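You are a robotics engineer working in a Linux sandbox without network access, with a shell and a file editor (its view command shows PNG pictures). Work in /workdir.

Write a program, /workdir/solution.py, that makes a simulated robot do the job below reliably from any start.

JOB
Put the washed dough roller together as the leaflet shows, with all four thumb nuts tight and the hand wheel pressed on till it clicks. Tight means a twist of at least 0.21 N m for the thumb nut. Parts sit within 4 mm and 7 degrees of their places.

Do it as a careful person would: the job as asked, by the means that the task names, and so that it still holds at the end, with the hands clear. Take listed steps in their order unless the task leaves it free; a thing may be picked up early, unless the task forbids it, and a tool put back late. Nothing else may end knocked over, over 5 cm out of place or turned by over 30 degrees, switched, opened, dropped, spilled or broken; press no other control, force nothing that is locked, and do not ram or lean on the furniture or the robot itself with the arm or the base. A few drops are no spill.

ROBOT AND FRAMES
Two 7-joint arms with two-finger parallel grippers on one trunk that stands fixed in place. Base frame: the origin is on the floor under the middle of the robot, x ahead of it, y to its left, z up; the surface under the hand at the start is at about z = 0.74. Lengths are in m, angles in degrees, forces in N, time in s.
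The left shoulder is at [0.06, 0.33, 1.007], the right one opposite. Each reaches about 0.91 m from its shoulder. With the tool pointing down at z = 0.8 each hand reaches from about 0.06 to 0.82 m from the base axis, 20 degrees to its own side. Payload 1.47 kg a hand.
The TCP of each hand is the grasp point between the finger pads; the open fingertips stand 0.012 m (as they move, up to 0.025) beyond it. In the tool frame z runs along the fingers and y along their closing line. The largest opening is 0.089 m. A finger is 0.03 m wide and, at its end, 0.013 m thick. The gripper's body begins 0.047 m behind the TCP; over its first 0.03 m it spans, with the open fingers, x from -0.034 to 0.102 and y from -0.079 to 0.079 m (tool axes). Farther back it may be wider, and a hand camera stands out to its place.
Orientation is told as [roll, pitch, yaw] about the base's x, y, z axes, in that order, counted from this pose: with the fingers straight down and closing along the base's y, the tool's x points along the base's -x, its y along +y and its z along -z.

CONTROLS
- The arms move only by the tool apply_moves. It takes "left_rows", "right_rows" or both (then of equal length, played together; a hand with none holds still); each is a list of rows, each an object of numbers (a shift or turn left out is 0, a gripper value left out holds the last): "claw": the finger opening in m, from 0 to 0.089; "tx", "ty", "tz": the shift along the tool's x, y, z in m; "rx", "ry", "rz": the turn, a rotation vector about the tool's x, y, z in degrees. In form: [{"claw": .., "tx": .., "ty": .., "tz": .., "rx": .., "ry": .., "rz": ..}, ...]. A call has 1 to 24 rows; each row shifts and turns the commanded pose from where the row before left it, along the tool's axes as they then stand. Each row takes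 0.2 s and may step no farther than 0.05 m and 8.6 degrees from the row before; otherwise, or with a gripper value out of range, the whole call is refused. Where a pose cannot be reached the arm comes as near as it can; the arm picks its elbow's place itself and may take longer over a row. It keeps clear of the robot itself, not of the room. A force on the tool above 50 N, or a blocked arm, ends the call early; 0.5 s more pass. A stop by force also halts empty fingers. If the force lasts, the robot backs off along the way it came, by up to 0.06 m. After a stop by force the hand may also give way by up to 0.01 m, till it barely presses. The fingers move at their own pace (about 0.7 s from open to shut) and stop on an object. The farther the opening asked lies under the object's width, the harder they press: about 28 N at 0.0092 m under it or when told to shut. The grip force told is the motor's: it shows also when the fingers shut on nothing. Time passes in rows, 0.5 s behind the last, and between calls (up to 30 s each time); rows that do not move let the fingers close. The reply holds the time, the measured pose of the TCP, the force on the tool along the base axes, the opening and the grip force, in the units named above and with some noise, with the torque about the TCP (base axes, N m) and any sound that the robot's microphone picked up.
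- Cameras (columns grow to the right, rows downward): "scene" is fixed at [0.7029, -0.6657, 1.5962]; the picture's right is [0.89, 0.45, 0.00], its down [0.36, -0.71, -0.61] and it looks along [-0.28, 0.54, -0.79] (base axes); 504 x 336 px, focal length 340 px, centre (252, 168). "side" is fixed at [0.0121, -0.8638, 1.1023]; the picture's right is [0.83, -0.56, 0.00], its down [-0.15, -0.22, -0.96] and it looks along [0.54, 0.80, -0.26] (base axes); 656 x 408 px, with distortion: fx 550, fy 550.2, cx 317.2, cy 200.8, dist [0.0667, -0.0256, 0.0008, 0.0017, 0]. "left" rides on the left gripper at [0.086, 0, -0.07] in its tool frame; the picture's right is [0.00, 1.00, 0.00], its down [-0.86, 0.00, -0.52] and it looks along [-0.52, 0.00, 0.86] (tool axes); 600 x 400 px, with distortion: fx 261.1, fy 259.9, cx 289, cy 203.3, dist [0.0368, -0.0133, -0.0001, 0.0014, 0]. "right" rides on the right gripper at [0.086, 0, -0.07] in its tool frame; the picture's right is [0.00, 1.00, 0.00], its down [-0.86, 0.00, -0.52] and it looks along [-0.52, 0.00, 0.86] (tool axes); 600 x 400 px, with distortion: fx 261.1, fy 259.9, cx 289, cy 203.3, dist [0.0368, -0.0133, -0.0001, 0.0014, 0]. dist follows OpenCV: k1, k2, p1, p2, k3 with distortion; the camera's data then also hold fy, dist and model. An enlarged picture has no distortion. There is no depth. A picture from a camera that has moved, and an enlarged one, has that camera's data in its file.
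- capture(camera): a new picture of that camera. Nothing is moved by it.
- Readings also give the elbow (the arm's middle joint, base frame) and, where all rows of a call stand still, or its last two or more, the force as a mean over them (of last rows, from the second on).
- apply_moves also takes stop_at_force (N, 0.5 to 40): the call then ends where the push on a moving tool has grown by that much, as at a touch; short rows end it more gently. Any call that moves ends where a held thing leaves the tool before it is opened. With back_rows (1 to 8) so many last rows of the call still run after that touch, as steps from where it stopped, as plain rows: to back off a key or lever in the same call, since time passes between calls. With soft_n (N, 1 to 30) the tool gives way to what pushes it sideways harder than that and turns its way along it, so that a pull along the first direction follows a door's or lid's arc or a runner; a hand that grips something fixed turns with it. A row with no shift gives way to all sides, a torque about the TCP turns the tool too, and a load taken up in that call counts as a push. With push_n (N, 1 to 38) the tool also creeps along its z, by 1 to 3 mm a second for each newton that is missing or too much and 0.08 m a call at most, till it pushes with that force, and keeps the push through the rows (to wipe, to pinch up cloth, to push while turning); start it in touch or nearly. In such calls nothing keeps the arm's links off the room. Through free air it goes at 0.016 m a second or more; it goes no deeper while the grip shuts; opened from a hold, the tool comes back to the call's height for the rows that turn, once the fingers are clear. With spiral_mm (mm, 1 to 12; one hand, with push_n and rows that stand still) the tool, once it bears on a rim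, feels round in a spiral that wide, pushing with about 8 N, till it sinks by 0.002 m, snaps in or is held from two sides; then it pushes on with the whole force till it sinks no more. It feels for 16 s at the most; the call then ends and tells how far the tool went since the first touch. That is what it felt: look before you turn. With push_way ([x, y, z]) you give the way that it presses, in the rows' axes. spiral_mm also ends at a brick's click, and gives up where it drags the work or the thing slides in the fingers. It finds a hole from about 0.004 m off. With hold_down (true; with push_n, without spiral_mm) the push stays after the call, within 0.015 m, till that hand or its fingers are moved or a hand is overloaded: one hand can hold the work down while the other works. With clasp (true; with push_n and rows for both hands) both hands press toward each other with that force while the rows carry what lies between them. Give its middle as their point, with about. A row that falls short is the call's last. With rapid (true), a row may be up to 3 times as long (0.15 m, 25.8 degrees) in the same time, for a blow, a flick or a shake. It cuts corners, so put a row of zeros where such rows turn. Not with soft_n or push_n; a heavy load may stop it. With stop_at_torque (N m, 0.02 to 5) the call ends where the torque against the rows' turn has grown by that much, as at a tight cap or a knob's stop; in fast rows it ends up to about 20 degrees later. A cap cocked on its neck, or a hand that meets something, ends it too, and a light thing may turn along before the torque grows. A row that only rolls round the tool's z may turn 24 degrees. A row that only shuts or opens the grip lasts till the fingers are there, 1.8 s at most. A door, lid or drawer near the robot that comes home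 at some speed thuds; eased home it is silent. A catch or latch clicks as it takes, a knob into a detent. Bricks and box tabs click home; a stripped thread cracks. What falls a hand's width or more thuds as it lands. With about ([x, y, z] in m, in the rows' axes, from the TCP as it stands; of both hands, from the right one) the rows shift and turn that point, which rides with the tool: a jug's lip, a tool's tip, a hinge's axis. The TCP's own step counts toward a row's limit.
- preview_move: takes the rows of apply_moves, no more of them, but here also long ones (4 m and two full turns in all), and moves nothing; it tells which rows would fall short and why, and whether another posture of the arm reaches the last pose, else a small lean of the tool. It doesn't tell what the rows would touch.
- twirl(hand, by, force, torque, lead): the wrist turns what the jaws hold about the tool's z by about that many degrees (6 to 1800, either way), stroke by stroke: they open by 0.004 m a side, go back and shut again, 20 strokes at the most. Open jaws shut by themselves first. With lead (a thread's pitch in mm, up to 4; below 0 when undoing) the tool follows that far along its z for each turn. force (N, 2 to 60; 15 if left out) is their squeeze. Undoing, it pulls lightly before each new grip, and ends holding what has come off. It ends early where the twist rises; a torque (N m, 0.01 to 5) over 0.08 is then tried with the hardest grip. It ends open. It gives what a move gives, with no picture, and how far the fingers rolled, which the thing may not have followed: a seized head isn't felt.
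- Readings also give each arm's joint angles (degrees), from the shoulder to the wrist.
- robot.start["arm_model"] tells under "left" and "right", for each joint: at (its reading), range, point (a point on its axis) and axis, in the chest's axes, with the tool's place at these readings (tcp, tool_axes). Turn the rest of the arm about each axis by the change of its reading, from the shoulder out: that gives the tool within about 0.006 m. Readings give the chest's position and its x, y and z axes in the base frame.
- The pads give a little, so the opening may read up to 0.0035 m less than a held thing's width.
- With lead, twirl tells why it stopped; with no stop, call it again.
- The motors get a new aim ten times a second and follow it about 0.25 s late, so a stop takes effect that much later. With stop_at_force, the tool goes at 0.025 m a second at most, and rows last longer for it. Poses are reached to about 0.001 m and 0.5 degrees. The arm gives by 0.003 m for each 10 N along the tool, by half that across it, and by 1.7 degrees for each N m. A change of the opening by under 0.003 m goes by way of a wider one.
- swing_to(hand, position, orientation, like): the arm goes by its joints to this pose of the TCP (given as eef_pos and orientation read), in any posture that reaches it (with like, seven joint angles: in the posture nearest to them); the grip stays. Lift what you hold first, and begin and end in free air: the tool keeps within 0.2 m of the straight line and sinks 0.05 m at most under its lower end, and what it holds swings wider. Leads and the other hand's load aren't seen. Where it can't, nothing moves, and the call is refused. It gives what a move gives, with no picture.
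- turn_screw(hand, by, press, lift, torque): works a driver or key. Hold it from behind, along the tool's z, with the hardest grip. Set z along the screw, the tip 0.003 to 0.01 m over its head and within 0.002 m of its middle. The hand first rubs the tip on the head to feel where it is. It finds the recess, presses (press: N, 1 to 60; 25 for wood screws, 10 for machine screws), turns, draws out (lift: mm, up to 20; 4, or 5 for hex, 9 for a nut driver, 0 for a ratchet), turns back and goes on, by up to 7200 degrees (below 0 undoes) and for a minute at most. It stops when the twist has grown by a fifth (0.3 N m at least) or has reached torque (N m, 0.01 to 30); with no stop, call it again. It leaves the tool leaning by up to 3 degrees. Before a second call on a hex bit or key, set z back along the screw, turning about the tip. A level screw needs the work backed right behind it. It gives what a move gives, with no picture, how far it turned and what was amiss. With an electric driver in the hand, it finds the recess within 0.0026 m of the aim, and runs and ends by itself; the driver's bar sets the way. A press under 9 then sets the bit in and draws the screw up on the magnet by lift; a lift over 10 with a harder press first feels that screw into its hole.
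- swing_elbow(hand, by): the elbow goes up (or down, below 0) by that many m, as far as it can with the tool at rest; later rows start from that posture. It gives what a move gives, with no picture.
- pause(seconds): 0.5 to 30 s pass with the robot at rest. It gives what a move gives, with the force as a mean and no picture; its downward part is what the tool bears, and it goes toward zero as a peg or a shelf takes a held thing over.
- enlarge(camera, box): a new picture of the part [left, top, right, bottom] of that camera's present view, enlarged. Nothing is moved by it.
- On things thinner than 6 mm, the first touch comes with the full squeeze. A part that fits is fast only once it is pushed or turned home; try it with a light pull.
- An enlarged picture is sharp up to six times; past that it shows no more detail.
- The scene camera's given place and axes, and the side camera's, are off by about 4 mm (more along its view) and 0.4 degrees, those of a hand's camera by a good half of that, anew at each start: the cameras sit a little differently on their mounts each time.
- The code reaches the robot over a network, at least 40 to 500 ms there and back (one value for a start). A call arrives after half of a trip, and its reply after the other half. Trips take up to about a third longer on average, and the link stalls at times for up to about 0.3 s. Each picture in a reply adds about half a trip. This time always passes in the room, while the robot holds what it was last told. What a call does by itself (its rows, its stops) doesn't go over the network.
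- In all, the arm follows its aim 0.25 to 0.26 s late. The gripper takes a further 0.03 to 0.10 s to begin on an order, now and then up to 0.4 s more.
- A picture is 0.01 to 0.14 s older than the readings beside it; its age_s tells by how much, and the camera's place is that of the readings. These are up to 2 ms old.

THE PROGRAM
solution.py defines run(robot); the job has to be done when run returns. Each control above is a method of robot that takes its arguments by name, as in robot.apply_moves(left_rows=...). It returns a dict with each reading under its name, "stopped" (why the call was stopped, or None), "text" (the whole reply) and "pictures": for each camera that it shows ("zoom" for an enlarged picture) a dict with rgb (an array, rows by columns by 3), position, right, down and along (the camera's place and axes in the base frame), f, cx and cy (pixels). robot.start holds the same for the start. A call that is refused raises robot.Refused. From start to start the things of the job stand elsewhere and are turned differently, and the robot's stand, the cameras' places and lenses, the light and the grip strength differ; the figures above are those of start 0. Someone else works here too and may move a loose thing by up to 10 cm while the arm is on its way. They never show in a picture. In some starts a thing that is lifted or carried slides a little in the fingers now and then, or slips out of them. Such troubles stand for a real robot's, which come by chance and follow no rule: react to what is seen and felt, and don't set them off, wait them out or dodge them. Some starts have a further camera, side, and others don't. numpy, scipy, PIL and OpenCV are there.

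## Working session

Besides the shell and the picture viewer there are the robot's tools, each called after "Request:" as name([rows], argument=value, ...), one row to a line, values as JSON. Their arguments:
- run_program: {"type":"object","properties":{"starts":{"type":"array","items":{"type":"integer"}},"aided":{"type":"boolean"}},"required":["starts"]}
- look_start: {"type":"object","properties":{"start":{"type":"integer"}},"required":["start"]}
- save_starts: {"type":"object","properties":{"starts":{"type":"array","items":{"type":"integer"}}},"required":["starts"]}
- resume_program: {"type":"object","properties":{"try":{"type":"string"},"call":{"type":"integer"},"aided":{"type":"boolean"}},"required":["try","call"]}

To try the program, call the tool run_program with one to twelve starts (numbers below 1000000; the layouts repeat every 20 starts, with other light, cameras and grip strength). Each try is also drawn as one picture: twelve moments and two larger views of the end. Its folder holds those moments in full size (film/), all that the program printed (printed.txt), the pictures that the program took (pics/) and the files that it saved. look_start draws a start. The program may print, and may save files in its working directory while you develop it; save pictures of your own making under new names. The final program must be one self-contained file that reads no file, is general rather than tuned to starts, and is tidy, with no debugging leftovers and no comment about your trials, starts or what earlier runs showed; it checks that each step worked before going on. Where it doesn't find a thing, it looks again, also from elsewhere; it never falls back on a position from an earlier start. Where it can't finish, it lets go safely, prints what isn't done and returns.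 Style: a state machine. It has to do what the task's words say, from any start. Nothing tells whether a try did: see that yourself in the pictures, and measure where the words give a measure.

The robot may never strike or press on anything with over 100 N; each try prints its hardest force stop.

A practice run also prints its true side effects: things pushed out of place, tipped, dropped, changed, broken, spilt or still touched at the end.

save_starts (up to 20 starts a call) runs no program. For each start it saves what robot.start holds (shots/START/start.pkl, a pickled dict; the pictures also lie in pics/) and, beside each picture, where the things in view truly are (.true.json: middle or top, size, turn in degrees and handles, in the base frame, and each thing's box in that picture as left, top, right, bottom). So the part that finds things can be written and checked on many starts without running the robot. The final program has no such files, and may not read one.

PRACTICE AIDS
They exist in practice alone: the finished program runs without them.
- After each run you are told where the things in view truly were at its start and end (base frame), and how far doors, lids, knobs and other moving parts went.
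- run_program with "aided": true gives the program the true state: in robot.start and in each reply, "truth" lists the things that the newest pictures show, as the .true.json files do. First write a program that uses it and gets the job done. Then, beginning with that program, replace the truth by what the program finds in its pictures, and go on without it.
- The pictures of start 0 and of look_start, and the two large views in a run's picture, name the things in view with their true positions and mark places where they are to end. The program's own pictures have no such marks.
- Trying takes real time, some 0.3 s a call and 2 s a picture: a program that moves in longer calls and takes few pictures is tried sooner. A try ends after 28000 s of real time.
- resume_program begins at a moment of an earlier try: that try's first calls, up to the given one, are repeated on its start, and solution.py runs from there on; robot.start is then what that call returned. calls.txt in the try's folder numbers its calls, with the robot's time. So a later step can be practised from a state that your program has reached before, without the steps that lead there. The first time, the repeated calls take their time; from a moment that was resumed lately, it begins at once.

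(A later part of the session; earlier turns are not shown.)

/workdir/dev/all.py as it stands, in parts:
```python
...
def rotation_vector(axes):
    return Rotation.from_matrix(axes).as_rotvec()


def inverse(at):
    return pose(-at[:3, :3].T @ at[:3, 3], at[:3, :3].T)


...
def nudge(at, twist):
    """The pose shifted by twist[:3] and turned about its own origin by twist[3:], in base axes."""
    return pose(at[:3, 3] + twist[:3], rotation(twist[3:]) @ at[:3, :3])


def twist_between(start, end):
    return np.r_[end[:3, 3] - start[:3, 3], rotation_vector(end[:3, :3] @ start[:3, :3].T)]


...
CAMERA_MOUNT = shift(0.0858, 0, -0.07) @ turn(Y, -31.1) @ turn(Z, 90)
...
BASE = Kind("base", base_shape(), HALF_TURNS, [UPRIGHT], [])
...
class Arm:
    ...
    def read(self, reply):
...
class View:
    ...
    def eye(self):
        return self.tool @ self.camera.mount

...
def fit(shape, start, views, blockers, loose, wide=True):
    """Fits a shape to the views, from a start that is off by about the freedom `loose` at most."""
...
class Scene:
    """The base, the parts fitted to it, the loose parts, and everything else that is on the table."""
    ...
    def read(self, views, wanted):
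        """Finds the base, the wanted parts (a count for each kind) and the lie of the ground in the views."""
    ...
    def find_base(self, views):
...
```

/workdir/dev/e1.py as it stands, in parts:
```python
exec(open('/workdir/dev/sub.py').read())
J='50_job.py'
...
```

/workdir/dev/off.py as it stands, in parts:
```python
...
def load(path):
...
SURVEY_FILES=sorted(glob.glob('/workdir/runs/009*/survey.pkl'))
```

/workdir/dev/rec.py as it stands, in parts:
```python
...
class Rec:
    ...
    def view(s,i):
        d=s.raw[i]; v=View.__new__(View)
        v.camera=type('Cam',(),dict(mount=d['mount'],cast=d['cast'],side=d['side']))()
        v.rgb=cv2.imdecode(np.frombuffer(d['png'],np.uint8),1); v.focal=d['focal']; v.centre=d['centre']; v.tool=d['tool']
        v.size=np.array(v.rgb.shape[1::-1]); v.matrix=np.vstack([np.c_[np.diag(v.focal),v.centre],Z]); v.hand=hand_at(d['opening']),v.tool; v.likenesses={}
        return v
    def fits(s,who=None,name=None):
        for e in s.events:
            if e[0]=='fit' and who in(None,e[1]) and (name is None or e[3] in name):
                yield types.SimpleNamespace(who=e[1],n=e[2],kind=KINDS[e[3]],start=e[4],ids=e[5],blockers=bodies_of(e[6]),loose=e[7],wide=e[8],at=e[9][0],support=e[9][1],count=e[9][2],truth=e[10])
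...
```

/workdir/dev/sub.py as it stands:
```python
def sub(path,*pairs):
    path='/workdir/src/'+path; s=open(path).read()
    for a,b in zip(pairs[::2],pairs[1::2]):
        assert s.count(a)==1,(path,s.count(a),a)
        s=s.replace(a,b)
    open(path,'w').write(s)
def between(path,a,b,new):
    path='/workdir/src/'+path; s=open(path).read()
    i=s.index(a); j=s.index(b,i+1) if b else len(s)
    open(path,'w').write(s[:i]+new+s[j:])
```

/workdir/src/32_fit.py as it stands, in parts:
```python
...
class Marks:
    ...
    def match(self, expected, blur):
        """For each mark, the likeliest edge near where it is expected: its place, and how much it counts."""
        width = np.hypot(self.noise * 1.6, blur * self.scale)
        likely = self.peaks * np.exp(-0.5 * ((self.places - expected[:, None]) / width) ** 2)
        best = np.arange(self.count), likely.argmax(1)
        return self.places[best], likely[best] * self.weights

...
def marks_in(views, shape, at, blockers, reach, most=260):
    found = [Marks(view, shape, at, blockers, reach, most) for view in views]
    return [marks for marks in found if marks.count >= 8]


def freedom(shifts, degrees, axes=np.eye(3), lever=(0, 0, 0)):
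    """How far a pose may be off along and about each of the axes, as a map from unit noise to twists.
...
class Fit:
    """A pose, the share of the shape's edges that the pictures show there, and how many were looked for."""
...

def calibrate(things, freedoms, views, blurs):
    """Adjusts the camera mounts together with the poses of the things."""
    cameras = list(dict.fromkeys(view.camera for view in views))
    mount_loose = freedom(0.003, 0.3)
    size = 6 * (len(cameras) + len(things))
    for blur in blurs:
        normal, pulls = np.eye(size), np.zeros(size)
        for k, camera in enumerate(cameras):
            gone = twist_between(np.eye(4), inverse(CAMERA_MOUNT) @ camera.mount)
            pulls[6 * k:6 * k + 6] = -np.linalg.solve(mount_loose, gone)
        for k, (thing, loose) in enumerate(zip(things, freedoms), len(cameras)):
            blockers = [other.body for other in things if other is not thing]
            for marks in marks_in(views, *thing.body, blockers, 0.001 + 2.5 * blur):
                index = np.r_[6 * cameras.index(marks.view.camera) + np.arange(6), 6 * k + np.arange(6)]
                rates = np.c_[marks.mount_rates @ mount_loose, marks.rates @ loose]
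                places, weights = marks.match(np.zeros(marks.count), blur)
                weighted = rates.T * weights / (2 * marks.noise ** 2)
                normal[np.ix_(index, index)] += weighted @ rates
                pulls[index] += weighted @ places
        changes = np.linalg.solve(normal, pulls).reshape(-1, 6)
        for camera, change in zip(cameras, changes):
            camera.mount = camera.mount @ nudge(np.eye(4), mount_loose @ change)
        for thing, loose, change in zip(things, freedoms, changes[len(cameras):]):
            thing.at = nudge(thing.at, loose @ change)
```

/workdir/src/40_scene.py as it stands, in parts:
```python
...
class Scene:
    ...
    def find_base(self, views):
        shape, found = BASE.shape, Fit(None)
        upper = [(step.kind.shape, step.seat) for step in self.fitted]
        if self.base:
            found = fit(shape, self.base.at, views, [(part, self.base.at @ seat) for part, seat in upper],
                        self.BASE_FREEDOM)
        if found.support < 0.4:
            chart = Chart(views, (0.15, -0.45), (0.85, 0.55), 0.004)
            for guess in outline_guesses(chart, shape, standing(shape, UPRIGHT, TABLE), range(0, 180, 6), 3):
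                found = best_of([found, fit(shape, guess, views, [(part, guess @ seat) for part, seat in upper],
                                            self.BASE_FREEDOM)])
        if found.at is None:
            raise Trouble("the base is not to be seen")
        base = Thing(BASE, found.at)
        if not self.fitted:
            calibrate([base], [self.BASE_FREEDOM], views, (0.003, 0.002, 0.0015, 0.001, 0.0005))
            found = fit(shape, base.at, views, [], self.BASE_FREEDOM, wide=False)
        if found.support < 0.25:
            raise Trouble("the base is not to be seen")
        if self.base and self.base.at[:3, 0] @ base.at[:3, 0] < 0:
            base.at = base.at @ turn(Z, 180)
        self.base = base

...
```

```bash
cd /workdir && cat dev/shim.py dev/rec.py dev/brief.py dev/show.py dev/t_cal.py dev/off.py dev/lg.sh
```

```text
# ================= dev shim (logging only) =================
import pickle as _pk, time as _tm, sys as _sys, traceback as _tb, resource as _rs
np.set_printoptions(suppress=True, precision=1, linewidth=200)
_KINDS = (BASE, FRAME, STEEL_ROLLER, WOODEN_ROLLER, GAP_BLOCK, TOP_BLOCK, FEED_TABLE, BAR, NUT, WHEEL)
_S = dict(t=0.0, truth=[], n=0, t0=_tm.time(), job=None, pic=0)
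_log = open('log.txt', 'w'); _rec = open('rec.pkl', 'wb')
def _L(*a):
    print(f"{_S['t']:7.1f} {_tm.time()-_S['t0']:5.0f} #{_S['n']}", *a, file=_log, flush=True)
def _name(shape):
    for k in _KINDS:
        if k.shape is shape: return k.name
        if 'bulk' in k.__dict__ and k.bulk is shape: return 'bulk:' + k.name
def _vid(v):
    if not hasattr(v, 'vid'):
        v.vid = _S['pic'] = _S['pic'] + 1
        _pk.dump(('view', v.vid, dict(png=cv2.imencode('.png', v.rgb, [cv2.IMWRITE_PNG_COMPRESSION, 1])[1].tobytes(), focal=v.focal, centre=v.centre, tool=v.tool, mount=v.camera.mount,
                 cast=v.camera.cast, side=v.camera.arm.side, opening=2 * abs(v.hand[0].solids[0].corners[:, 1]).min())), _rec)
    return v.vid
def _err(name, at):
    k = [k for k in _KINDS if k.name == name][0]
    ts = [t for t in _S['truth'] if t['name'] == ('roller base' if k is BASE else name)]
    if not ts: return ''
    c = carry(at, k.shape.middle); t = min(ts, key=lambda t: np.linalg.norm(c - t['centre']))
    if np.linalg.norm(c - t['centre']) > .03: return 'err -'
    return f"err {1000*(c-t['centre'])} yaw {(heading(at)-t['yaw']+45)%90-45:.1f} tilt {np.degrees(np.arccos(np.clip(at[2,2],-1,1))):.1f}/{t['tilt']}"
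class _Proxy:
    def __init__(s, r): s._r = r; s.Refused = r.Refused; s.start = r.start
    def __getattr__(s, name):
        f = getattr(s._r, name)
        def call(**kw):
            _S['n'] += 1
            try: r = f(**kw)
            except s.Refused as e:
                _L('   REFUSED', name, e, kw); raise
            _S['t'] = r.get('time_s', _S['t'])
            if r.get('truth') is not None and r.get('pictures'): _S['truth'] = r['truth']
            h = 'left' if 'left_rows' in kw or kw.get('hand') == 'left' else 'right'
            if name == 'preview_move':
                if 'fall short' in r['text']: _L('   preview', r['text'][:300])
            elif 'time_s' in r:
                rows = kw.get(h + '_rows', []); opts = {k: v for k, v in kw.items() if 'rows' not in k}
                extra = [l for l in r['text'].split('\n') if not l.startswith(('time_s', 'left_', 'right_', 'chest', 'left joints', 'right joints', 'truth'))]
                _L(f"     {h[0]} {len(rows)}r {opts or ''} p{np.array(r[h+'_eef_pos'])*1000} o{np.array(r[h+'_orientation'])} F{np.array(r.get(h+'_mean force', r[h+'_wrist_force']))} T{r[h+'_ft_torque']} w{r[h+'_width']*1000:.1f} e{np.array(r[h+'_elbow'])*100}", *extra, 'KEY heard' if r.get('heard') else '')
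            if r.get('pictures') and name not in ('capture', 'enlarge'): _L('   (pictures in reply)', list(r['pictures']))
            return r
        return call
_fit = fit
def fit(shape, start, views, blockers, loose, wide=True):
    found = _fit(shape, start, views, blockers, loose, wide)
    who = _sys._getframe(1).f_code.co_name
    who = {"steady_or_shifted": "measure", "<listcomp>": "check"}.get(who, who)
    if who not in ('orient', 'find_large'):
        ids = [_vid(v) for v in views]
        _pk.dump(('fit', who, _S['n'], _name(shape), start, ids, [(_name(s), a) for s, a in blockers], loose, wide, (found.at, found.support, found.count), _S['truth']), _rec); _rec.flush()
        tw = twist_between(start, found.at)
        _L(f"  fit {who} {_name(shape)} v{ids if len(ids)<5 else len(ids)} sup {found.support:.2f} n {found.count} d{1000*(carry(found.at,shape.middle)-carry(start,shape.middle))} r{np.degrees(tw[3:])}", _err(_name(shape), found.at))
    return found
_orient = Scene.orient
def _o(self, thing, views):
    t0 = _tm.process_time(); found = _orient(self, thing, views); ids = [_vid(v) for v in views]
    _pk.dump(('orient', _S['n'], thing.kind.name, thing.at, thing.exact, ids, [(_name(s), a) for s, a in self.bodies(thing)], (found.at, found.support, found.count), _S['truth']), _rec); _rec.flush()
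    _L(f"  orient {thing.kind.name} v{ids} sup {found.support:.2f} n {found.count} d{1000*(carry(found.at,thing.kind.core)-thing.middle)} z{found.at[2,:3]*10}", _err(thing.kind.name, found.at), f'{_tm.process_time()-t0:.1f}s')
    return found
Scene.orient = _o
_read = Scene.read
def _r(self, views, wanted):
    _pk.dump(('survey', _S['n'], [_vid(v) for v in views], {k.name: n for k, n in wanted.items()}, self.base and self.base.at, [LEAFLET.index(s) for s in self.fitted]), _rec); _rec.flush()
    _read(self, views, wanted)
    _pk.dump(('ground', cv2.imencode('.png', self.ground.heights.view(np.uint16))[1].tobytes(), self.front), _rec)
    _L('  scene', [(t.kind.name, (t.middle * 1000).round().astype(int).tolist()) for t in [self.base] + self.loose], 'front', self.front)
Scene.read = _r
def _wrap(name):
    f = getattr(Assembly, name)
    def g(self):
        _L(name.upper(), self.part and self.part.kind.name); t0 = _tm.process_time()
        try: r = f(self)
        except Exception as e:
            _L('TROUBLE', name, repr(e)); raise
        if name == 'plan':
            p = self.plan_made
            _L(f"  plan {p.arm.side} cost {p.cost:.1f} grip p{p.grip.at[:3,3]*1000} z{p.grip.at[:3,2]} w{p.grip.width} open {p.pick.opening:.3f} pick {p.pick.cost:.1f} goal {p.goal.step.seat[:3,3]*1000 if p.goal.step else ('RELAY', p.goal.at[:3,3]*1000)} {_tm.process_time()-t0:.1f}s")
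        if name == 'choose' and globals().get('STOP_AFTER', 99) <= len(self.scene.fitted): return State.FINISH
        return r
    setattr(Assembly, name, g)
for _s in State:
    if _s is not State.END: _wrap(_s.name.lower())
def run(robot):
    try: Assembly(_Proxy(robot)).run()
    except Exception:
        _L(_tb.format_exc()); print(_tb.format_exc()[-900:])
    print(f"sim {_S['t']:.0f} s, real {_tm.time()-_S['t0']:.0f} s, cpu {_tm.process_time():.0f} s, {_S['n']} calls, {_rs.getrusage(0).ru_maxrss//1000} MB")
    _log.close(); _rec.close()
"""load rec.pkl of a run"""
exec(open('/workdir/dev/off.py').read())
class Rec:
    def __init__(s,run):
        s.run=run; s.raw={}; s.events=[]; s.cache={}
        f=open(f'/workdir/runs/{run}/rec.pkl','rb')
        while True:
            try: e=pickle.load(f)
            except Exception: break
            if e[0]=='view': s.raw[e[1]]=e[2]
            else: s.events.append(e)
    def view(s,i):
        d=s.raw[i]; v=View.__new__(View)
        v.camera=type('Cam',(),dict(mount=d['mount'],cast=d['cast'],side=d['side']))()
        v.rgb=cv2.imdecode(np.frombuffer(d['png'],np.uint8),1); v.focal=d['focal']; v.centre=d['centre']; v.tool=d['tool']
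        v.size=np.array(v.rgb.shape[1::-1]); v.matrix=np.vstack([np.c_[np.diag(v.focal),v.centre],Z]); v.hand=hand_at(d['opening']),v.tool; v.likenesses={}
        return v
    def fits(s,who=None,name=None):
        for e in s.events:
            if e[0]=='fit' and who in(None,e[1]) and (name is None or e[3] in name):
                yield types.SimpleNamespace(who=e[1],n=e[2],kind=KINDS[e[3]],start=e[4],ids=e[5],blockers=bodies_of(e[6]),loose=e[7],wide=e[8],at=e[9][0],support=e[9][1],count=e[9][2],truth=e[10])
    def orients(s):
        for e in s.events:
            if e[0]=='orient': yield types.SimpleNamespace(n=e[1],kind=KINDS[e[2]],start=e[3],exact=e[4],ids=e[5],blockers=bodies_of(e[6]),at=e[7][0],support=e[7][1],count=e[7][2],truth=e[8])
def bodies_of(l): return [(KINDS[n[5:]].bulk if n.startswith('bulk:') else KINDS[n].shape,a) for n,a in l]
def crop(v,shape,at,blockers=(),size=440,pad=.25,marks=True):
    px=v.project(carry(at,shape.corners)); lo,hi=px.min(0),px.max(0); lo=np.maximum(lo,0); hi=np.minimum(hi,v.size); c=(lo+hi)/2; h=max((hi-lo).max()*(.5+pad),10); k=size/(2*h)
    M=np.array([[k,0,size/2-k*c[0]],[0,k,size/2-k*c[1]]]); im=cv2.warpAffine(v.rgb,M,(size,size),flags=cv2.INTER_CUBIC)
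    m=Marks(v,shape,at,list(blockers),.002,2000)
    if m.count>=8 and marks:
        pl,w=m.match(np.zeros(m.count),0)
        for u,ww in zip(m.pixels@M[:,:2].T+M[:,2],w/np.maximum(m.weights,.01)): cv2.circle(im,(int(u[0]*16),int(u[1]*16)),20,(0,255,255) if ww>.3 else (255,0,255),-1,cv2.LINE_AA,4)
    return im
def truth_err(kind,at,truth):
    ts=[t for t in truth if KINDS.get(t['name']) is kind]; c=carry(at,kind.shape.middle)
    d=min([c-t['centre'] for t in ts],key=np.linalg.norm,default=np.ones(3))
    return d*1000 if np.linalg.norm(d)<.03 else np.full(3,np.nan)
"""one line per run: per part the number of insert tries, max force, check support/offset; troubles"""
import sys,re,numpy as np
for run in sys.argv[1:]:
    out=[]; st=None; cur=None
    for l in open(f'/workdir/runs/{run}/log.txt'):
        m=re.match(r'\s*([\d.]+)\s+(\d+) #(\d+) ([A-Z_]{4,}) (.*)',l)
        if m:
            if m[4]=='TROUBLE': out.append(f"!#{m[3]}:{m[5].replace('Trouble','').replace('the ','')[:70]}"); continue
            st=m[4]
            if st=='INSERT': cur=[''.join(w[0] for w in m[5].split())+m[5][-1],1,0]; out.append(cur)
            if st=='SET_DOWN': out.append('down')
            if st=='SURVEY' and out: out.append('S')
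        elif st=='INSERT':
            if 'fit measure base' in l: cur[1]+=1
            f=re.search(r' F\[([^]]*)\]',l)
            if f: cur[2]=max(cur[2],np.linalg.norm([float(x) for x in f[1].split()]))
        elif st=='CHECK' and 'fit check' in l and cur:
            d=[float(x) for x in re.search(r' d\[([^]]*)\]',l)[1].split()]; cur.append(f"{float(re.search(r'sup ([0-9.]+)',l)[1]):.1f}/{np.linalg.norm(d):.1f}")
        if 'thud' in l: out.append('THUD')
        if 'REFUSED' in l: out.append('REF')
        if 'leant' in l: out.append('LEANT')
    print(run,' '.join(o if isinstance(o,str) else f"{o[0]}{'*%d'%o[1] if o[1]>1 else ''}{'(%.0fN)'%o[2] if o[2]>9 else ''}:{','.join(o[3:])}" for o in out))
"""show.py run size pad cols view:kindprefix[:k] ... -> dev/v.png (k-th fit of that kind using that view, default last)"""
exec(open('/workdir/dev/rec.py').read())
R=Rec(sys.argv[1]); size=int(sys.argv[2]); pad=float(sys.argv[3]); ims=[]
for a in sys.argv[5:]:
    p=a.split(':'); i=int(p[0])
    if len(p)==1: ims.append(cv2.resize(R.view(i).rgb,(size*3//2,size),interpolation=cv2.INTER_AREA)); continue
    fs=[f for f in [*R.fits(),*R.orients()] if i in f.ids and f.kind.name.startswith(p[1])]
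    f=fs[int(p[2]) if len(p)>2 else -1]; ims.append(crop(R.view(i),f.kind.shape,f.at,f.blockers,size=size,pad=pad))
sheet(ims,int(sys.argv[4]))
exec(open('/workdir/dev/off.py').read())
stats={}
for path in SURVEYS:
    arms,views,truth=load(path)
    things=[]
    for t in truth:
        if t['tilt'] in(0,90):
            k,T=true_pose(t); things.append(types.SimpleNamespace(kind=k,shape=SHAPES[k],at=T,true=T,loose=freedom((.003,.003,.00005),(0,0,2))))
    t0=time.time(); base=[t for t in things if t.kind=='base']
    calibrate(base,views,(.004,.003,.002,.0015,.001,.0005))
    m=lambda:[np.r_[(inverse(CAMERA_MOUNT)@a.camera.mount)[:3,3]*1000,np.degrees(rotation_vector((inverse(CAMERA_MOUNT)@a.camera.mount)[:3,:3]))] for a in arms.values()]
    print(path[-22:-11],'base only',*m(),round(time.time()-t0,1))
    calibrate(things,views,(.001,.0005,.0003,0)); print('   all',*m(),round(time.time()-t0,1),'cast',[a.camera.cast for a in arms.values()])
    e=np.array([(t.at-t.true)[:2,3]*1000 for t in things]); print('   err mean',e.mean(0),'std',e.std(0),'max',abs(e).max())
    out=[]
    for t in things:
        bl=[(o.shape,o.at) for o in things if o is not t]
        f=fit(t.shape,t.at,views,bl,freedom(.002,2),wide=False); out.append(f'{t.kind[:7]} {f.support:.2f} dz{(f.at-t.at)[2,3]*1000:.1f}')
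        for v in views:
            for s in t.shape.solids:
                p=carry(t.at,s.middle[None]+[[0,0,s.half[2]],[.3*s.half[0],0,s.half[2]]]); ok=in_sight(v.eye[:3,3],p,bl+[v.hand])&v.inside(v.project(p),8)
                if s.half[:2].min()<.007: continue
                for u in v.project(p)[ok].round().astype(int):
                    c=v.rgb[u[1],u[0]].astype(float); stats.setdefault((t.kind,s.colour),[]).append([*(chroma_of(np.log(c+10))-v.camera.cast),c.max()/np.percentile(v.rgb.max(2)[v.free],75),v.likeness(s.colour)[u[1],u[0]]])
    print('  ',', '.join(out))
for k,s in stats.items():
    s=np.array(s); q=lambda x:np.percentile(x,[3,50,97]); print(k,len(s),'a',q(s[:,0]),'b',q(s[:,1]),'hue',q(np.degrees(np.arctan2(s[:,1],s[:,0]))).round(),'sat',q(np.hypot(s[:,0],s[:,1])),'light',q(s[:,2]),'lik',q(s[:,3]))
sheet([overlay(v,[(t.shape,t.at) for t in things])*np.where(v.free,1,0).astype(np.uint8)[...,None]+np.where(v.free,0,1).astype(np.uint8)[...,None]*(v.rgb//2+100) for v in views[:9]],3)
"""offline helpers: load a survey, draw overlays"""
import pickle,time,glob,sys,types,os,json
open('/workdir/dev/all.py','w').write(''.join(open(f).read() for f in sorted(glob.glob('/workdir/src/[0-9]*.py'))))
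exec(compile(open('/workdir/dev/all.py').read(),'/workdir/dev/all.py','exec'))
from PIL import Image
np.set_printoptions(suppress=True,precision=2,linewidth=170)
KINDS={k.name:k for k in (BASE,FRAME,STEEL_ROLLER,WOODEN_ROLLER,GAP_BLOCK,TOP_BLOCK,FEED_TABLE,BAR,NUT,WHEEL)}; KINDS['roller base']=BASE
def load(path):
    d=pickle.load(open(path,'rb'))
    rb=types.SimpleNamespace(start=d['start'])
    arms={h:Arm(rb,h) for h in ('left','right')}; views=[]; truth={}
    for h,p,rd,tr in d['views']:
        arms[h].read(rd); views.append(View(arms[h].camera,p))
        for t in tr or []: truth[(t['name'],tuple(t['centre']))]=t
    for t in d['start'].get('truth',[]): truth[(t['name'],tuple(t['centre']))]=t
    return arms,views,list(truth.values())
def true_pose(t):
    k=KINDS[t['name']]; c=np.array(t['centre']); yaw=t['yaw']
    if k in(STEEL_ROLLER,WOODEN_ROLLER,WHEEL): yaw=-90+((yaw+90)%180-90)
    T=turn(Z,yaw); return k,moved(T,c-T[:3,:3]@k.shape.middle)
def overlay(v,items,scale=1):
    im=cv2.resize(v.rgb,None,fx=scale,fy=scale,interpolation=cv2.INTER_CUBIC)
    for sh,T in items:
        m=Marks(v,sh,T,[o for o in items if o[1] is not T],.002,2000)
        if m.count>=8:
            pl,w=m.match(np.zeros(m.count),0)
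            for u,ww in zip((m.pixels+.5)*scale-.5,w/np.maximum(m.weights,.01)): cv2.circle(im,(int(u[0]*16),int(u[1]*16)),14,(0,255,255) if ww>.3 else (255,0,255),-1,cv2.LINE_AA,4)
    return im
def sheet(ims,cols,path='/workdir/dev/v.png'):
    h=max(i.shape[0] for i in ims); w=max(i.shape[1] for i in ims)
    out=np.zeros((h*-(-len(ims)//cols),w*cols,3),np.uint8)
    for k,i in enumerate(ims): out[k//cols*h:k//cols*h+i.shape[0],k%cols*w:k%cols*w+i.shape[1]]=i
    Image.fromarray(out).save(path)
def relief_image(r,s=4): return cv2.applyColorMap((np.sqrt(r.heights[::s,::s]/3000).clip(0,1)*255).astype(np.uint8),cv2.COLORMAP_TURBO)[...,::-1].copy()
SURVEY_FILES=sorted(glob.glob('/workdir/runs/009*/survey.pkl'))
#!/bin/bash
# lg.sh run from to : log lines between call numbers
awk -v a=$2 -v b=$3 '{n=substr($3,2)+0; if(n>=a&&n<=b) print}' /workdir/runs/$1/log.txt | sed -e 's/^ *\([0-9]*\)\.[0-9] *[0-9]* //' -e 's/  */ /g' -e "s/{'stop_at_force': \([0-9.]*\)}/sf\1/" -e "s/{'stop_at_torque': \([0-9.]*\)}/st\1/" -e 's/\[ /[/g' -e "s/0r {'hand'.*'like[^}]*}/swing/" -e 's/ T\[[^]]*\]//' -e 's/ e\[[^]]*\]//' -e 's/stopped in row.*was asked.*/STOP/' -e 's/; the commanded.*//' -e 's/ o\[\([^]]*\)\]/ o(\1)/' -e 's/ yaw [-0-9.]* tilt.*//' | sed -e "s/hardest press.*stops so far: [0-9]*//" | cut -c1-${W:-200}
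```

```bash
cd /workdir && cat > dev/t_m.py <<'E'
exec(open('/workdir/dev/rec.py').read())
for run in sys.argv[1:]:
    R=Rec(run); last={}
    for i,d in R.raw.items():
        m=inverse(CAMERA_MOUNT)@d['mount']; s=np.r_[m[:3,3]*1000,np.degrees(rotation_vector(m[:3,:3]))]
        if d['side'] not in last or abs(last[d['side']]-s).max()>.01: print(run,i,d['side'],s,'cast',d['cast'], 'focal', d['focal']); last[d['side']]=s
E
python3 dev/t_m.py 020_start1 020_start2 020_start3 020_start19 018_start0 018_start4 018_start10; W=220 dev/lg.sh 020_start2 0 45
```

```text
020_start1 1 left [0. 0. 0. 0. 0. 0.] cast [ 0.01 -0.07] focal [261.1 259.9]
020_start1 2 right [0. 0. 0. 0. 0. 0.] cast [ 0.01 -0.08] focal [261.1 259.9]
020_start1 12 left [-1.16 -0.2  -0.34 -0.03  0.15 -0.02] cast [ 0.01 -0.07] focal [261.1 259.9]
020_start1 24 right [ 2.21  2.35 -1.34 -0.13 -0.08  0.36] cast [ 0.01 -0.08] focal [766. 766.]
020_start2 1 left [0. 0. 0. 0. 0. 0.] cast [ 0.03 -0.12] focal [261.1 259.9]
020_start2 2 right [0. 0. 0. 0. 0. 0.] cast [ 0.02 -0.11] focal [261.1 259.9]
020_start2 12 left [-2.37 -0.3   0.56  0.13  0.65 -0.32] cast [ 0.03 -0.12] focal [261.1 259.9]
020_start2 22 right [-2.61  2.67 -1.43 -0.09  0.23 -0.04] cast [ 0.02 -0.11] focal [261.1 259.9]
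020_start2 26 left [ 1.56 -1.84 -5.09  0.1   0.17 -0.13] cast [ 0.03 -0.12] focal [261.1 259.9]
020_start2 35 right [-2.01  1.29  0.06 -0.23  0.14  0.18] cast [ 0.02 -0.11] focal [261.1 259.9]
020_start3 1 left [0. 0. 0. 0. 0. 0.] cast [ 0.03 -0.1 ] focal [261.1 259.9]
020_start3 2 right [0. 0. 0. 0. 0. 0.] cast [ 0.03 -0.14] focal [261.1 259.9]
020_start3 13 right [-0.91 -0.19  1.98 -0.    0.2  -0.19] cast [ 0.03 -0.14] focal [261.1 259.9]
020_start3 27 left [-0.19  0.37 -1.18  0.23 -0.05  0.15] cast [ 0.03 -0.1 ] focal [261.1 259.9]
020_start19 1 left [0. 0. 0. 0. 0. 0.] cast [ 0.06 -0.11] focal [261.1 259.9]
020_start19 2 right [0. 0. 0. 0. 0. 0.] cast [ 0.04 -0.07] focal [261.1 259.9]
020_start19 12 left [-0.39 -0.87 -0.03  0.02 -0.26 -0.02] cast [ 0.06 -0.11] focal [261.1 259.9]
020_start19 26 right [-0.9   2.86  0.84  0.19  0.22  0.1 ] cast [ 0.04 -0.07] focal [261.1 259.9]
018_start0 1 left [0. 0. 0. 0. 0. 0.] cast [ 0.04 -0.08] focal [261.1 259.9]
018_start0 2 right [0. 0. 0. 0. 0. 0.] cast [ 0.04 -0.09] focal [261.1 259.9]
018_start0 13 right [ 2.44  3.06 -2.78  0.07 -0.07 -0.27] cast [ 0.04 -0.09] focal [261.1 259.9]
018_start0 21 left [ 0.86  2.07  0.84 -0.19  0.21 -0.23] cast [ 0.04 -0.08] focal [261.1 259.9]
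018_start4 1 left [0. 0. 0. 0. 0. 0.] cast [ 0.04 -0.1 ] focal [261.1 259.9]
018_start4 2 right [0. 0. 0. 0. 0. 0.] cast [ 0.09 -0.14] focal [261.1 259.9]
018_start4 13 right [-0.39  1.16 -3.4   0.22  0.    0.04] cast [ 0.09 -0.14] focal [261.1 259.9]
018_start4 40 left [-1.46 -0.4  -2.43  0.2   0.07 -0.13] cast [ 0.04 -0.1 ] focal [261.1 259.9]
018_start10 1 left [0. 0. 0. 0. 0. 0.] cast [ 0.04 -0.1 ] focal [261.1 259.9]
018_start10 2 right [0. 0. 0. 0. 0. 0.] cast [ 0.03 -0.1 ] focal [261.1 259.9]
018_start10 13 right [ 0.14 -0.35 -5.84 -0.06 -0.01 -0.03] cast [ 0.03 -0.1 ] focal [261.1 259.9]
018_start10 21 left [ 1.11 -0.43  1.02 -0.1  -0.07  0.11] cast [ 0.04 -0.1 ] focal [261.1 259.9]
#0 SURVEY None
#1 r swing p[240.3 -500.2 1079.6] o(-0.1 0.1 -163.5) F[-0.1 -0.3 0.1] w88.8 
#2 l swing p[500. 475.3 1053.4] o(0.1 10.2 90.2) F[-0.8 -0.3 0.9] w88.9 
#4 l swing p[490.3 399.4 1053.7] o(-0.1 10. -169.8) F[-0.5 -0.8 -0.2] w88.9 
#6 l swing p[500.3 149.7 1054.8] o(0.1 -0.1 -90. ) F[0.6 -0.5 -0.1] w88.9 
#8 l swing p[515.3 98.7 1050.8] o(0. -5.1 150. ) F[0.3 -0.2 -0.1] w88.9 
#10 l swing p[488.1 72. 1036.6] o(0.2 -14.9 29.8) F[0.1 -0.7 -0.8] w88.9 
#12 l swing p[240. 449.9 1079.9] o(0.1 0.2 153.8) F[0.3 -0.4 0. ] w88.9 
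#13 r swing p[499.6 -226.1 1053.6] o(-0.2 9.9 -90. ) F[-0.6 -0.3 -0.1] w88.8 
#15 r swing p[490.3 -149.9 1053.4] o(0. 10.1 170. ) F[0.8 -0.1 0.3] w88.8 
#17 r swing p[499.5 99.8 1054.2] o(0.1 0.2 90.1) F[1.1 0.5 0.6] w88.8 
#19 r swing p[484.5 118.3 1050.6] o(-0.1 -5. -150. ) F[-1. -1.1 -0.1] w88.8 
#20 fit find_base base v11 sup 0.23 n 1915 d[-4. 3.9 -0. ] r[0. 0. -0.4] err [-2. 1.9 -0. ]
#20 fit find_base base v11 sup 0.09 n 1868 d[-4. -2.6 -0. ] r[0. 0. -1.2] err -
#20 fit find_base base v11 sup 0.10 n 1814 d[1.1 -0.5 0. ] r[0. 0. 0.4] err -
#20 fit find_base base v11 sup 0.36 n 1913 d[0.1 -0.4 -0.1] r[0. 0. -0.1] err [-1.7 0.6 -0.2]
#20 scene [('base', [419, 161, 746]), ('side frame', [510, -110, 811]), ('steel roller', [330, 451, 766]), ('feed table', [511, 560, 765]), ('feed table', [487, 371, 769]), ('top bar', [566, 533, 765]), ('hand wheel', [5
#20 CHOOSE None
#20 PLAN side frame
#21 r 24r p[240.5 -499.2 1080.5] o(-0.1 -0.1 119.9) F[-0.1 -0.4 -0.5] w88.8 
#22 r 1r p[240.7 -498.9 1080.4] o(0. -0.1 119.9) F[0.1 -0.1 -0.1] w88.8 
#23 plan left cost 0.8 grip p[0. 25. 110.] z[0. 0. -1.] w0.02 open 0.038 pick 0.0 goal [-85. 0. 14.] 0.5s
#23 PICK side frame
#24 l 24r p[533. -110.4 913.1] o(-0.3 -0.3 -179.7) F[0.2 -0.8 -0.3] w88.9 
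#25 l 1r p[533.1 -110.6 913.2] o(-0.2 -0.2 -179.8) F[-0.2 -0.1 -0.1] w37.5 
#26 fit pick side frame v[12] sup 0.60 n 106 d[-3.1 2.1 -1.7] r[-0.4 0.2 0.2] err [-3.3 2.5 -0.8]
#26 fit pick side frame v[12] sup 0.61 n 106 d[-0.3 -0. -0.2] r[-0. 0.1 0. ] err [-3.5 2.5 -1. ]
#27 l 8r sf5 p[532.3 -105.7 864.7] o(0.2 0. -179.8) F[0.2 -0.3 -0.2] w37.5 
#28 l 5r sf5 p[531.5 -106.8 858. ] o(0.4 -0.6 -179.4) F[-0.1 0.1 -0.1] w37.5 
#29 l 1r p[531.5 -107.1 857.9] o(0.5 -0.5 -179.5) F[0.1 -0.4 0.2] w20.0 
#30 l 6r p[532. -107.3 882.4] o(0.4 -0.5 -179.4) F[-0.4 0.4 -1.6] w20.0 
#30 CARRY side frame
#31 l 7r p[530.5 -107.6 1032. ] o(0.4 -0.5 -179.4) F[-0.1 -0.1 -0.8] w20.0 
#32 l 15r p[443.8 245.8 1035.1] o(-0.1 -0.1 -179.9) F[-0.2 0.4 -1.6] w20.0 
#33 fit measure side frame v[13] sup 0.26 n 154 d[0.2 0.8 -0.6] r[0.6 -0.2 0.2] err [-3.7 0.6 -2.4]
#33 fit measure side frame v[13] sup 0.34 n 150 d[6.7 0.1 11.1] r[0.9 3.1 1.9] err [2.8 -0.1 9.3]
#33 fit measure base v[13] sup 0.43 n 184 d[-1.1 1.4 -0.1] r[0. 0. -0.2] err [-2.4 2.2 -0.3]
#33 fit measure base v[13] sup 0.46 n 184 d[-2. 1.8 -0. ] r[0. 0. 0.3] err [-3.3 2.6 -0.3]
#34 l swing p[434. 246.3 1023.5] o(1.1 3.2 178.5) F[0.5 0.8 -1.5] w20.0 
#35 fit measure side frame v[14] sup 0.35 n 151 d[0.3 -0. 0.6] r[-0.3 0.1 0.2] err [3.4 -0.3 10.8]
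#35 fit measure side frame v[14] sup 0.40 n 149 d[0.9 0.1 4.6] r[0.3 -0.5 0.7] err [3.9 -0.1 14.9]
#35 fit measure base v[14] sup 0.47 n 183 d[-1.5 1.2 -0. ] r[0. 0. -0.1] err [-2.8 2. -0.3]
#35 fit measure base v[14] sup 0.52 n 181 d[-1.9 1.5 -0. ] r[0. 0. 0.2] err [-3.2 2.3 -0.3]
#35 INSERT side frame
#36 l 5r sf5 p[433.8 245.7 1006.1] o(0.3 3.2 178.2) F[-0.5 0.6 0.5] w20.0 
#37 l 24r sf5 p[433.8 245.5 1005.9] o(0.2 3.2 178.2) F[-0.7 -0.6 -1.8] w20.0 STOP
#38 l 7r {'stop_at_force': np.float64(12.0)} p[433.9 244.9 1011.4] o(0.9 3.1 177.7) F[0. 0.1 -1.6] w20.0 
#39 fit measure side frame v[15] sup 0.40 n 151 d[0.3 -0.1 0.5] r[-0.1 0.1 0.1] err [2.7 -0.1 10.8]
#39 fit measure side frame v[15] sup 0.46 n 149 d[1. -0.6 2.3] r[-0.2 0.6 0.6] err [3.5 -0.6 12.6]
#39 fit measure base v[15] sup 0.45 n 183 d[-1.2 1.5 -0.1] r[0. 0. -0.1] err [-2.6 2.3 -0.3]
#39 fit measure base v[15] sup 0.51 n 182 d[-1.8 2. -0. ] r[0. 0. 0.2] err [-3.1 2.8 -0.3]
#40 l 4r sf5 p[433.7 245.7 1006. ] o(0.5 3.1 178. ) F[-0.5 0.2 1.6] w20.0 
#41 l 24r sf5 p[433.4 245.9 1005.6] o(0.5 3.1 178.3) F[1.1 0.7 -1.2] w20.0 STOP
#42 l 7r {'stop_at_force': np.float64(12.0)} p[433.7 245.9 1010.9] o(0.5 3.2 177.8) F[-0.1 0.1 -2. ] w20.0 
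#43 fit measure side frame v[16] sup 0.43 n 151 d[0.2 -0.1 0.7] r[0. 0.2 0.1] err [3.5 -0.1 11.8]
#43 fit measure side frame v[16] sup 0.47 n 149 d[0.7 -0.5 1.7] r[0. 0.4 0.6] err [4. -0.5 12.8]
#43 fit measure base v[16] sup 0.46 n 184 d[-1.4 1.3 -0.1] r[0. 0. -0.1] err [-2.7 2.2 -0.3]
#43 fit measure base v[16] sup 0.51 n 182 d[-1.9 1.8 -0. ] r[0. 0. 0.3] err [-3.3 2.6 -0.3]
#43 TROUBLE insert Trouble('the side frame cannot be brought home in this grip')
#43 SET_DOWN side frame
#44 l 3r p[434. 245.4 1023.8] o(0.2 3.7 177.8) F[-0. 0.1 -1.4] w20.0 
#45 l swing p[522.1 -106.6 1024.8] o(0.8 3. 178.3) F[0.6 1. -1.6] w20.0 
```

```bash
cd /workdir && cat > dev/surveys.py <<'E'
"""all recorded first surveys: yields (name, views, truth) with fresh nominal cameras"""
exec(open('/workdir/dev/rec.py').read())
class Cam:
    def __init__(s,cast,side): s.mount,s.cast,s.side=CAMERA_MOUNT,cast,side
def first_surveys(which=None):
    for path in SURVEY_FILES:
        name=path.split('/')[-2]
        if which and name not in which: continue
        arms,views,truth=load(path); yield name,[a.camera.first for a in arms.values()]+views,truth
    for d in sorted(glob.glob('/workdir/runs/*/rec.pkl')):
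        run=d.split('/')[-2]
        if run[:3]<'018' or (which and run not in which): continue
        R=Rec(run); e=[e for e in R.events if e[0]=='survey']
        if not e: continue
        views=[R.view(i) for i in e[0][2]]; cams={}
        for v in views: v.camera=cams.setdefault(v.camera.side,Cam(v.camera.cast,v.camera.side))
        truth={}
        for f in list(R.fits())[:1]:
            for t in f.truth: truth[(t['name'],tuple(t['centre']))]=t
        del R
        yield run,views,list(truth.values())
def mvec(m):
    m=inverse(CAMERA_MOUNT)@m; return np.r_[m[:3,3]*1000,np.degrees(rotation_vector(m[:3,:3]))]
E
cat > dev/t_cal2.py <<'E'
exec(open('/workdir/dev/surveys.py').read())
rng=np.random.default_rng(int(os.environ.get('SEED',0))); N=int(os.environ.get('N',3)); K=float(os.environ.get('K',1))
for name,views,truth in first_surveys(sys.argv[1:]):
    cams=list(dict.fromkeys(v.camera for v in views)); tools=[v.tool for v in views]; res=[]; t0=time.time()
    for k in range(N+1):
        D={c:(nudge(np.eye(4),K*rng.normal(size=6)*np.r_[.002,.002,.003,np.radians([.2,.2,.2])]) if k else np.eye(4)) for c in cams}
        for v,t in zip(views,tools): v.tool=t@CAMERA_MOUNT@inverse(D[v.camera])@inverse(CAMERA_MOUNT)
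        for c in cams: c.mount=CAMERA_MOUNT
        s=Scene()
        try: s.find_base(views)
        except Trouble: res.append((0,np.full(12,np.nan))); continue
        sup=fit(BASE.shape,s.base.at,views,[],s.BASE_FREEDOM,wide=False).support
        res.append((sup,np.concatenate([mvec(CAMERA_MOUNT@inverse(D[c])@inverse(CAMERA_MOUNT)@c.mount) for c in cams])))
    best=max(res,key=lambda r:r[0])
    print(name,f'{(time.time()-t0)/(N+1):.1f}s',' '.join(f"{s:.2f}/{np.abs(m-best[1])[[0,1,2,6,7,8]].max():.1f}" for s,m in res),best[1].round(1),flush=True)
E
timeout 570 python3 dev/t_cal2.py
```

```text
009_start10 2.3s 0.56/0.0 0.56/0.2 0.37/3.6 0.50/2.3 [ 1.  -0.3  1.1 -0.  -0.1  0.1  0.4  0.3 -5.9  0.1 -0.1 -0. ]
009_start11 2.5s 0.59/0.0 0.43/2.6 0.30/4.4 0.46/2.4 [ 1.5  0.  -1.4  0.2 -0.2 -0.1 -0.5 -1.  -1.1 -0.1  0.  -0.1]
009_start12 2.2s 0.50/0.3 0.46/2.3 0.39/3.7 0.50/0.0 [-0.7 -0.7 -0.7  0.2 -0.1 -0.2 -0.5  2.9 -5.   0.2 -0.1 -0.1]
009_start15 2.5s 0.60/0.0 0.59/0.6 0.33/4.2 0.34/4.3 [ 2.6  0.4 -0.4  0.1 -0.1  0.1  0.8  2.8 -4.   0.3 -0.1  0.1]
009_start18 2.5s 0.59/0.0 0.57/2.6 0.48/1.6 0.43/5.4 [-0.4  1.5 -2.   0.2  0.2  0.3  0.8  0.8 -0.2 -0.2  0.1  0.2]
009_start19 2.1s 0.59/0.0 0.41/6.0 0.56/3.0 0.55/2.6 [-0.1 -0.6 -0.9 -0.  -0.3 -0.  -1.1  2.5 -0.   0.1  0.2  0.2]
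009_start4 2.4s 0.61/0.0 0.38/4.8 0.31/7.9 0.34/4.4 [-0.8 -0.5 -2.8  0.1 -0.1 -0.1 -0.4  1.1 -3.9  0.2 -0.   0.1]
009_start6 1.9s 0.57/0.0 0.43/4.8 0.45/3.9 0.28/6.8 [-0.7  1.  -0.4  0.2 -0.1  0.  -1.8  1.2 -2.3 -0.   0.   0.1]
009_start7 2.4s 0.58/0.0 0.58/0.1 0.47/3.1 0.50/1.9 [ 1.   0.2 -1.8  0.  -0.   0.1 -1.1  1.1  1.9  0.2  0.1  0.1]
009_start8 2.8s 0.60/0.0 0.59/0.7 0.59/0.3 0.31/3.4 [ 0.3  0.1  0.9  0.2 -0.1  0.  -1.1  1.3 -2.2  0.1  0.1 -0.1]
018_start0 2.6s 0.61/0.0 0.34/7.3 0.28/6.0 0.58/0.9 [ 1.2  2.4  0.7 -0.1  0.2 -0.2  2.1  2.8 -2.7  0.1 -0.  -0.3]
018_start10 2.6s 0.55/0.2 0.37/4.4 0.55/0.0 0.46/6.0 [ 1.4 -0.1  1.  -0.1 -0.1  0.1 -0.  -0.  -5.7 -0.   0.  -0. ]
018_start19 2.4s 0.59/0.1 0.59/0.0 0.59/0.5 0.31/5.5 [-0.1 -0.6 -0.8  0.  -0.3 -0.  -1.   2.5  0.3  0.1  0.2  0.2]
018_start4 2.2s 0.58/0.6 0.27/6.0 0.58/0.6 0.58/0.0 [-0.9  0.2 -2.9  0.2 -0.  -0.2  0.   2.  -4.3  0.3 -0.   0.1]
020_start1 2.2s 0.59/0.0 0.55/1.6 0.41/2.0 0.58/1.0 [-0.5 -0.5 -0.3 -0.1  0.  -0.1  2.1  2.6 -1.2 -0.1 -0.1  0.3]
020_start19 2.4s 0.58/0.0 0.57/0.2 0.54/0.5 0.56/1.8 [-0.1 -0.6 -0.7  0.  -0.3 -0.  -1.4  2.4  0.2  0.1  0.3  0.1]
020_start2 2.1s 0.36/8.3 0.26/5.6 0.38/0.0 0.36/2.1 [ 5.5  2.9 -0.3  0.9 -0.7  0.5 -3.6  1.3 -0.9 -0.1  0.3  0.1]
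020_start3 2.3s 0.59/0.4 0.30/6.5 0.58/1.0 0.60/0.0 [-0.2  0.7 -1.2  0.3 -0.1  0.1 -0.7  0.1  1.9  0.   0.2 -0.2]
```

```bash
cd /workdir && cat > /tmp/e.py <<'E'
exec(open('/workdir/dev/sub.py').read())
sub('src/32_fit.py','''def calibrate(things, freedoms, views, blurs):
    """Adjusts the camera mounts together with the poses of the things."""
''','''def calibrate(things, freedoms, views, blurs):
    """Adjusts the camera mounts together with the poses of the things.

    In a round with a blur of over 2 mm, each view first finds the things by itself.
    """
''','''            blockers = [other.body for other in things if other is not thing]
            for marks in marks_in(views, *thing.body, blockers, 0.001 + 2.5 * blur):
                index = np.r_[6 * cameras.index(marks.view.camera) + np.arange(6), 6 * k + np.arange(6)]
                rates = np.c_[marks.mount_rates @ mount_loose, marks.rates @ loose]
                places, weights = marks.match(np.zeros(marks.count), blur)
                weighted = rates.T * weights / (2 * marks.noise ** 2)
                normal[np.ix_(index, index)] += weighted @ rates
                pulls[index] += weighted @ places
''','''            shape, blockers = thing.kind.shape, [other.body for other in things if other is not thing]
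            for view in views:
                index = np.r_[6 * cameras.index(view.camera) + np.arange(6), 6 * k + np.arange(6)]
                alone = blur > 0.002
                seen = fit(shape, thing.at, [view], blockers, freedom(blur, 1)) if alone else Fit(thing.at, 1)
                for marks in marks_in([view], shape, seen.at, blockers, 0.001 + 2.5 * blur * (not alone)):
                    rates = np.c_[marks.mount_rates @ mount_loose, marks.rates @ loose]
                    places, weights = marks.match(np.zeros(marks.count), blur * (not alone))
                    weighted = rates.T * weights * min(seen.support / 0.55, 1) ** 8 / (2 * marks.noise ** 2)
                    normal[np.ix_(index, index)] += weighted @ rates
                    pulls[index] += weighted @ (places + marks.rates @ twist_between(thing.at, seen.at))
''')
sub('src/40_scene.py','(0.003, 0.002, 0.0015, 0.001, 0.0005))','(0.007, 0.005, 0.003, 0.001, 0.0005))')
E
python3 /tmp/e.py; timeout 570 python3 dev/t_cal2.py
```

```text
009_start10 2.6s 0.56/0.0 0.56/0.2 0.37/3.6 0.50/2.3 [ 1.  -0.3  1.1 -0.  -0.1  0.1  0.4  0.3 -5.9  0.1 -0.1 -0. ]
009_start11 2.5s 0.59/0.0 0.43/2.6 0.30/4.4 0.46/2.4 [ 1.5  0.  -1.4  0.2 -0.2 -0.1 -0.5 -1.  -1.1 -0.1  0.  -0.1]
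009_start12 2.5s 0.50/0.3 0.46/2.3 0.39/3.7 0.50/0.0 [-0.7 -0.7 -0.7  0.2 -0.1 -0.2 -0.5  2.9 -5.   0.2 -0.1 -0.1]
009_start15 2.4s 0.60/0.0 0.59/0.6 0.33/4.2 0.34/4.3 [ 2.6  0.4 -0.4  0.1 -0.1  0.1  0.8  2.8 -4.   0.3 -0.1  0.1]
009_start18 2.5s 0.59/0.0 0.57/2.6 0.48/1.6 0.43/5.4 [-0.4  1.5 -2.   0.2  0.2  0.3  0.8  0.8 -0.2 -0.2  0.1  0.2]
009_start19 2.5s 0.59/0.0 0.41/6.0 0.56/3.0 0.55/2.6 [-0.1 -0.6 -0.9 -0.  -0.3 -0.  -1.1  2.5 -0.   0.1  0.2  0.2]
009_start4 2.7s 0.61/0.0 0.38/4.8 0.31/7.9 0.34/4.4 [-0.8 -0.5 -2.8  0.1 -0.1 -0.1 -0.4  1.1 -3.9  0.2 -0.   0.1]
009_start6 2.6s 0.57/0.0 0.43/4.8 0.45/3.9 0.28/6.8 [-0.7  1.  -0.4  0.2 -0.1  0.  -1.8  1.2 -2.3 -0.   0.   0.1]
009_start7 2.5s 0.58/0.0 0.58/0.1 0.47/3.1 0.50/1.9 [ 1.   0.2 -1.8  0.  -0.   0.1 -1.1  1.1  1.9  0.2  0.1  0.1]
009_start8 2.5s 0.60/0.0 0.59/0.7 0.59/0.3 0.31/3.4 [ 0.3  0.1  0.9  0.2 -0.1  0.  -1.1  1.3 -2.2  0.1  0.1 -0.1]
018_start0 2.3s 0.61/0.0 0.34/7.3 0.28/6.0 0.58/0.9 [ 1.2  2.4  0.7 -0.1  0.2 -0.2  2.1  2.8 -2.7  0.1 -0.  -0.3]
018_start10 2.5s 0.55/0.2 0.37/4.4 0.55/0.0 0.46/6.0 [ 1.4 -0.1  1.  -0.1 -0.1  0.1 -0.  -0.  -5.7 -0.   0.  -0. ]
018_start19 2.2s 0.59/0.1 0.59/0.0 0.59/0.5 0.31/5.5 [-0.1 -0.6 -0.8  0.  -0.3 -0.  -1.   2.5  0.3  0.1  0.2  0.2]
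018_start4 2.3s 0.58/0.6 0.27/6.0 0.58/0.6 0.58/0.0 [-0.9  0.2 -2.9  0.2 -0.  -0.2  0.   2.  -4.3  0.3 -0.   0.1]
020_start1 2.4s 0.59/0.0 0.55/1.6 0.41/2.0 0.58/1.0 [-0.5 -0.5 -0.3 -0.1  0.  -0.1  2.1  2.6 -1.2 -0.1 -0.1  0.3]
020_start19 2.3s 0.58/0.0 0.57/0.2 0.54/0.5 0.56/1.8 [-0.1 -0.6 -0.7  0.  -0.3 -0.  -1.4  2.4  0.2  0.1  0.3  0.1]
020_start2 2.4s 0.36/8.3 0.26/5.6 0.38/0.0 0.36/2.1 [ 5.5  2.9 -0.3  0.9 -0.7  0.5 -3.6  1.3 -0.9 -0.1  0.3  0.1]
020_start3 2.6s 0.59/0.4 0.30/6.5 0.58/1.0 0.60/0.0 [-0.2  0.7 -1.2  0.3 -0.1  0.1 -0.7  0.1  1.9  0.   0.2 -0.2]Traceback (most recent call last):
  File "/tmp/e.py", line 2, in <module>
    sub('src/32_fit.py','''def calibrate(things, freedoms, views, blurs):
    ~~~^^^^^^^^^^^^^^^^^^^^^^^^^^^^^^^^^^^^^^^^^^^^^^^^^^^^^^^^^^^^^^^^^^
        """Adjusts the camera mounts together with the poses of the things."""
        ^^^^^^^^^^^^^^^^^^^^^^^^^^^^^^^^^^^^^^^^^^^^^^^^^^^^^^^^^^^^^^^^^^^^^^
    ...<23 lines>...
                        pulls[index] += weighted @ (places + marks.rates @ twist_between(thing.at, seen.at))
                        ^^^^^^^^^^^^^^^^^^^^^^^^^^^^^^^^^^^^^^^^^^^^^^^^^^^^^^^^^^^^^^^^^^^^^^^^^^^^^^^^^^^^
    ''')
    ^^^^
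  File "<string>", line 2, in sub
FileNotFoundError: [Errno 2] No such file or directory: '/workdir/src/src/32_fit.py'
```

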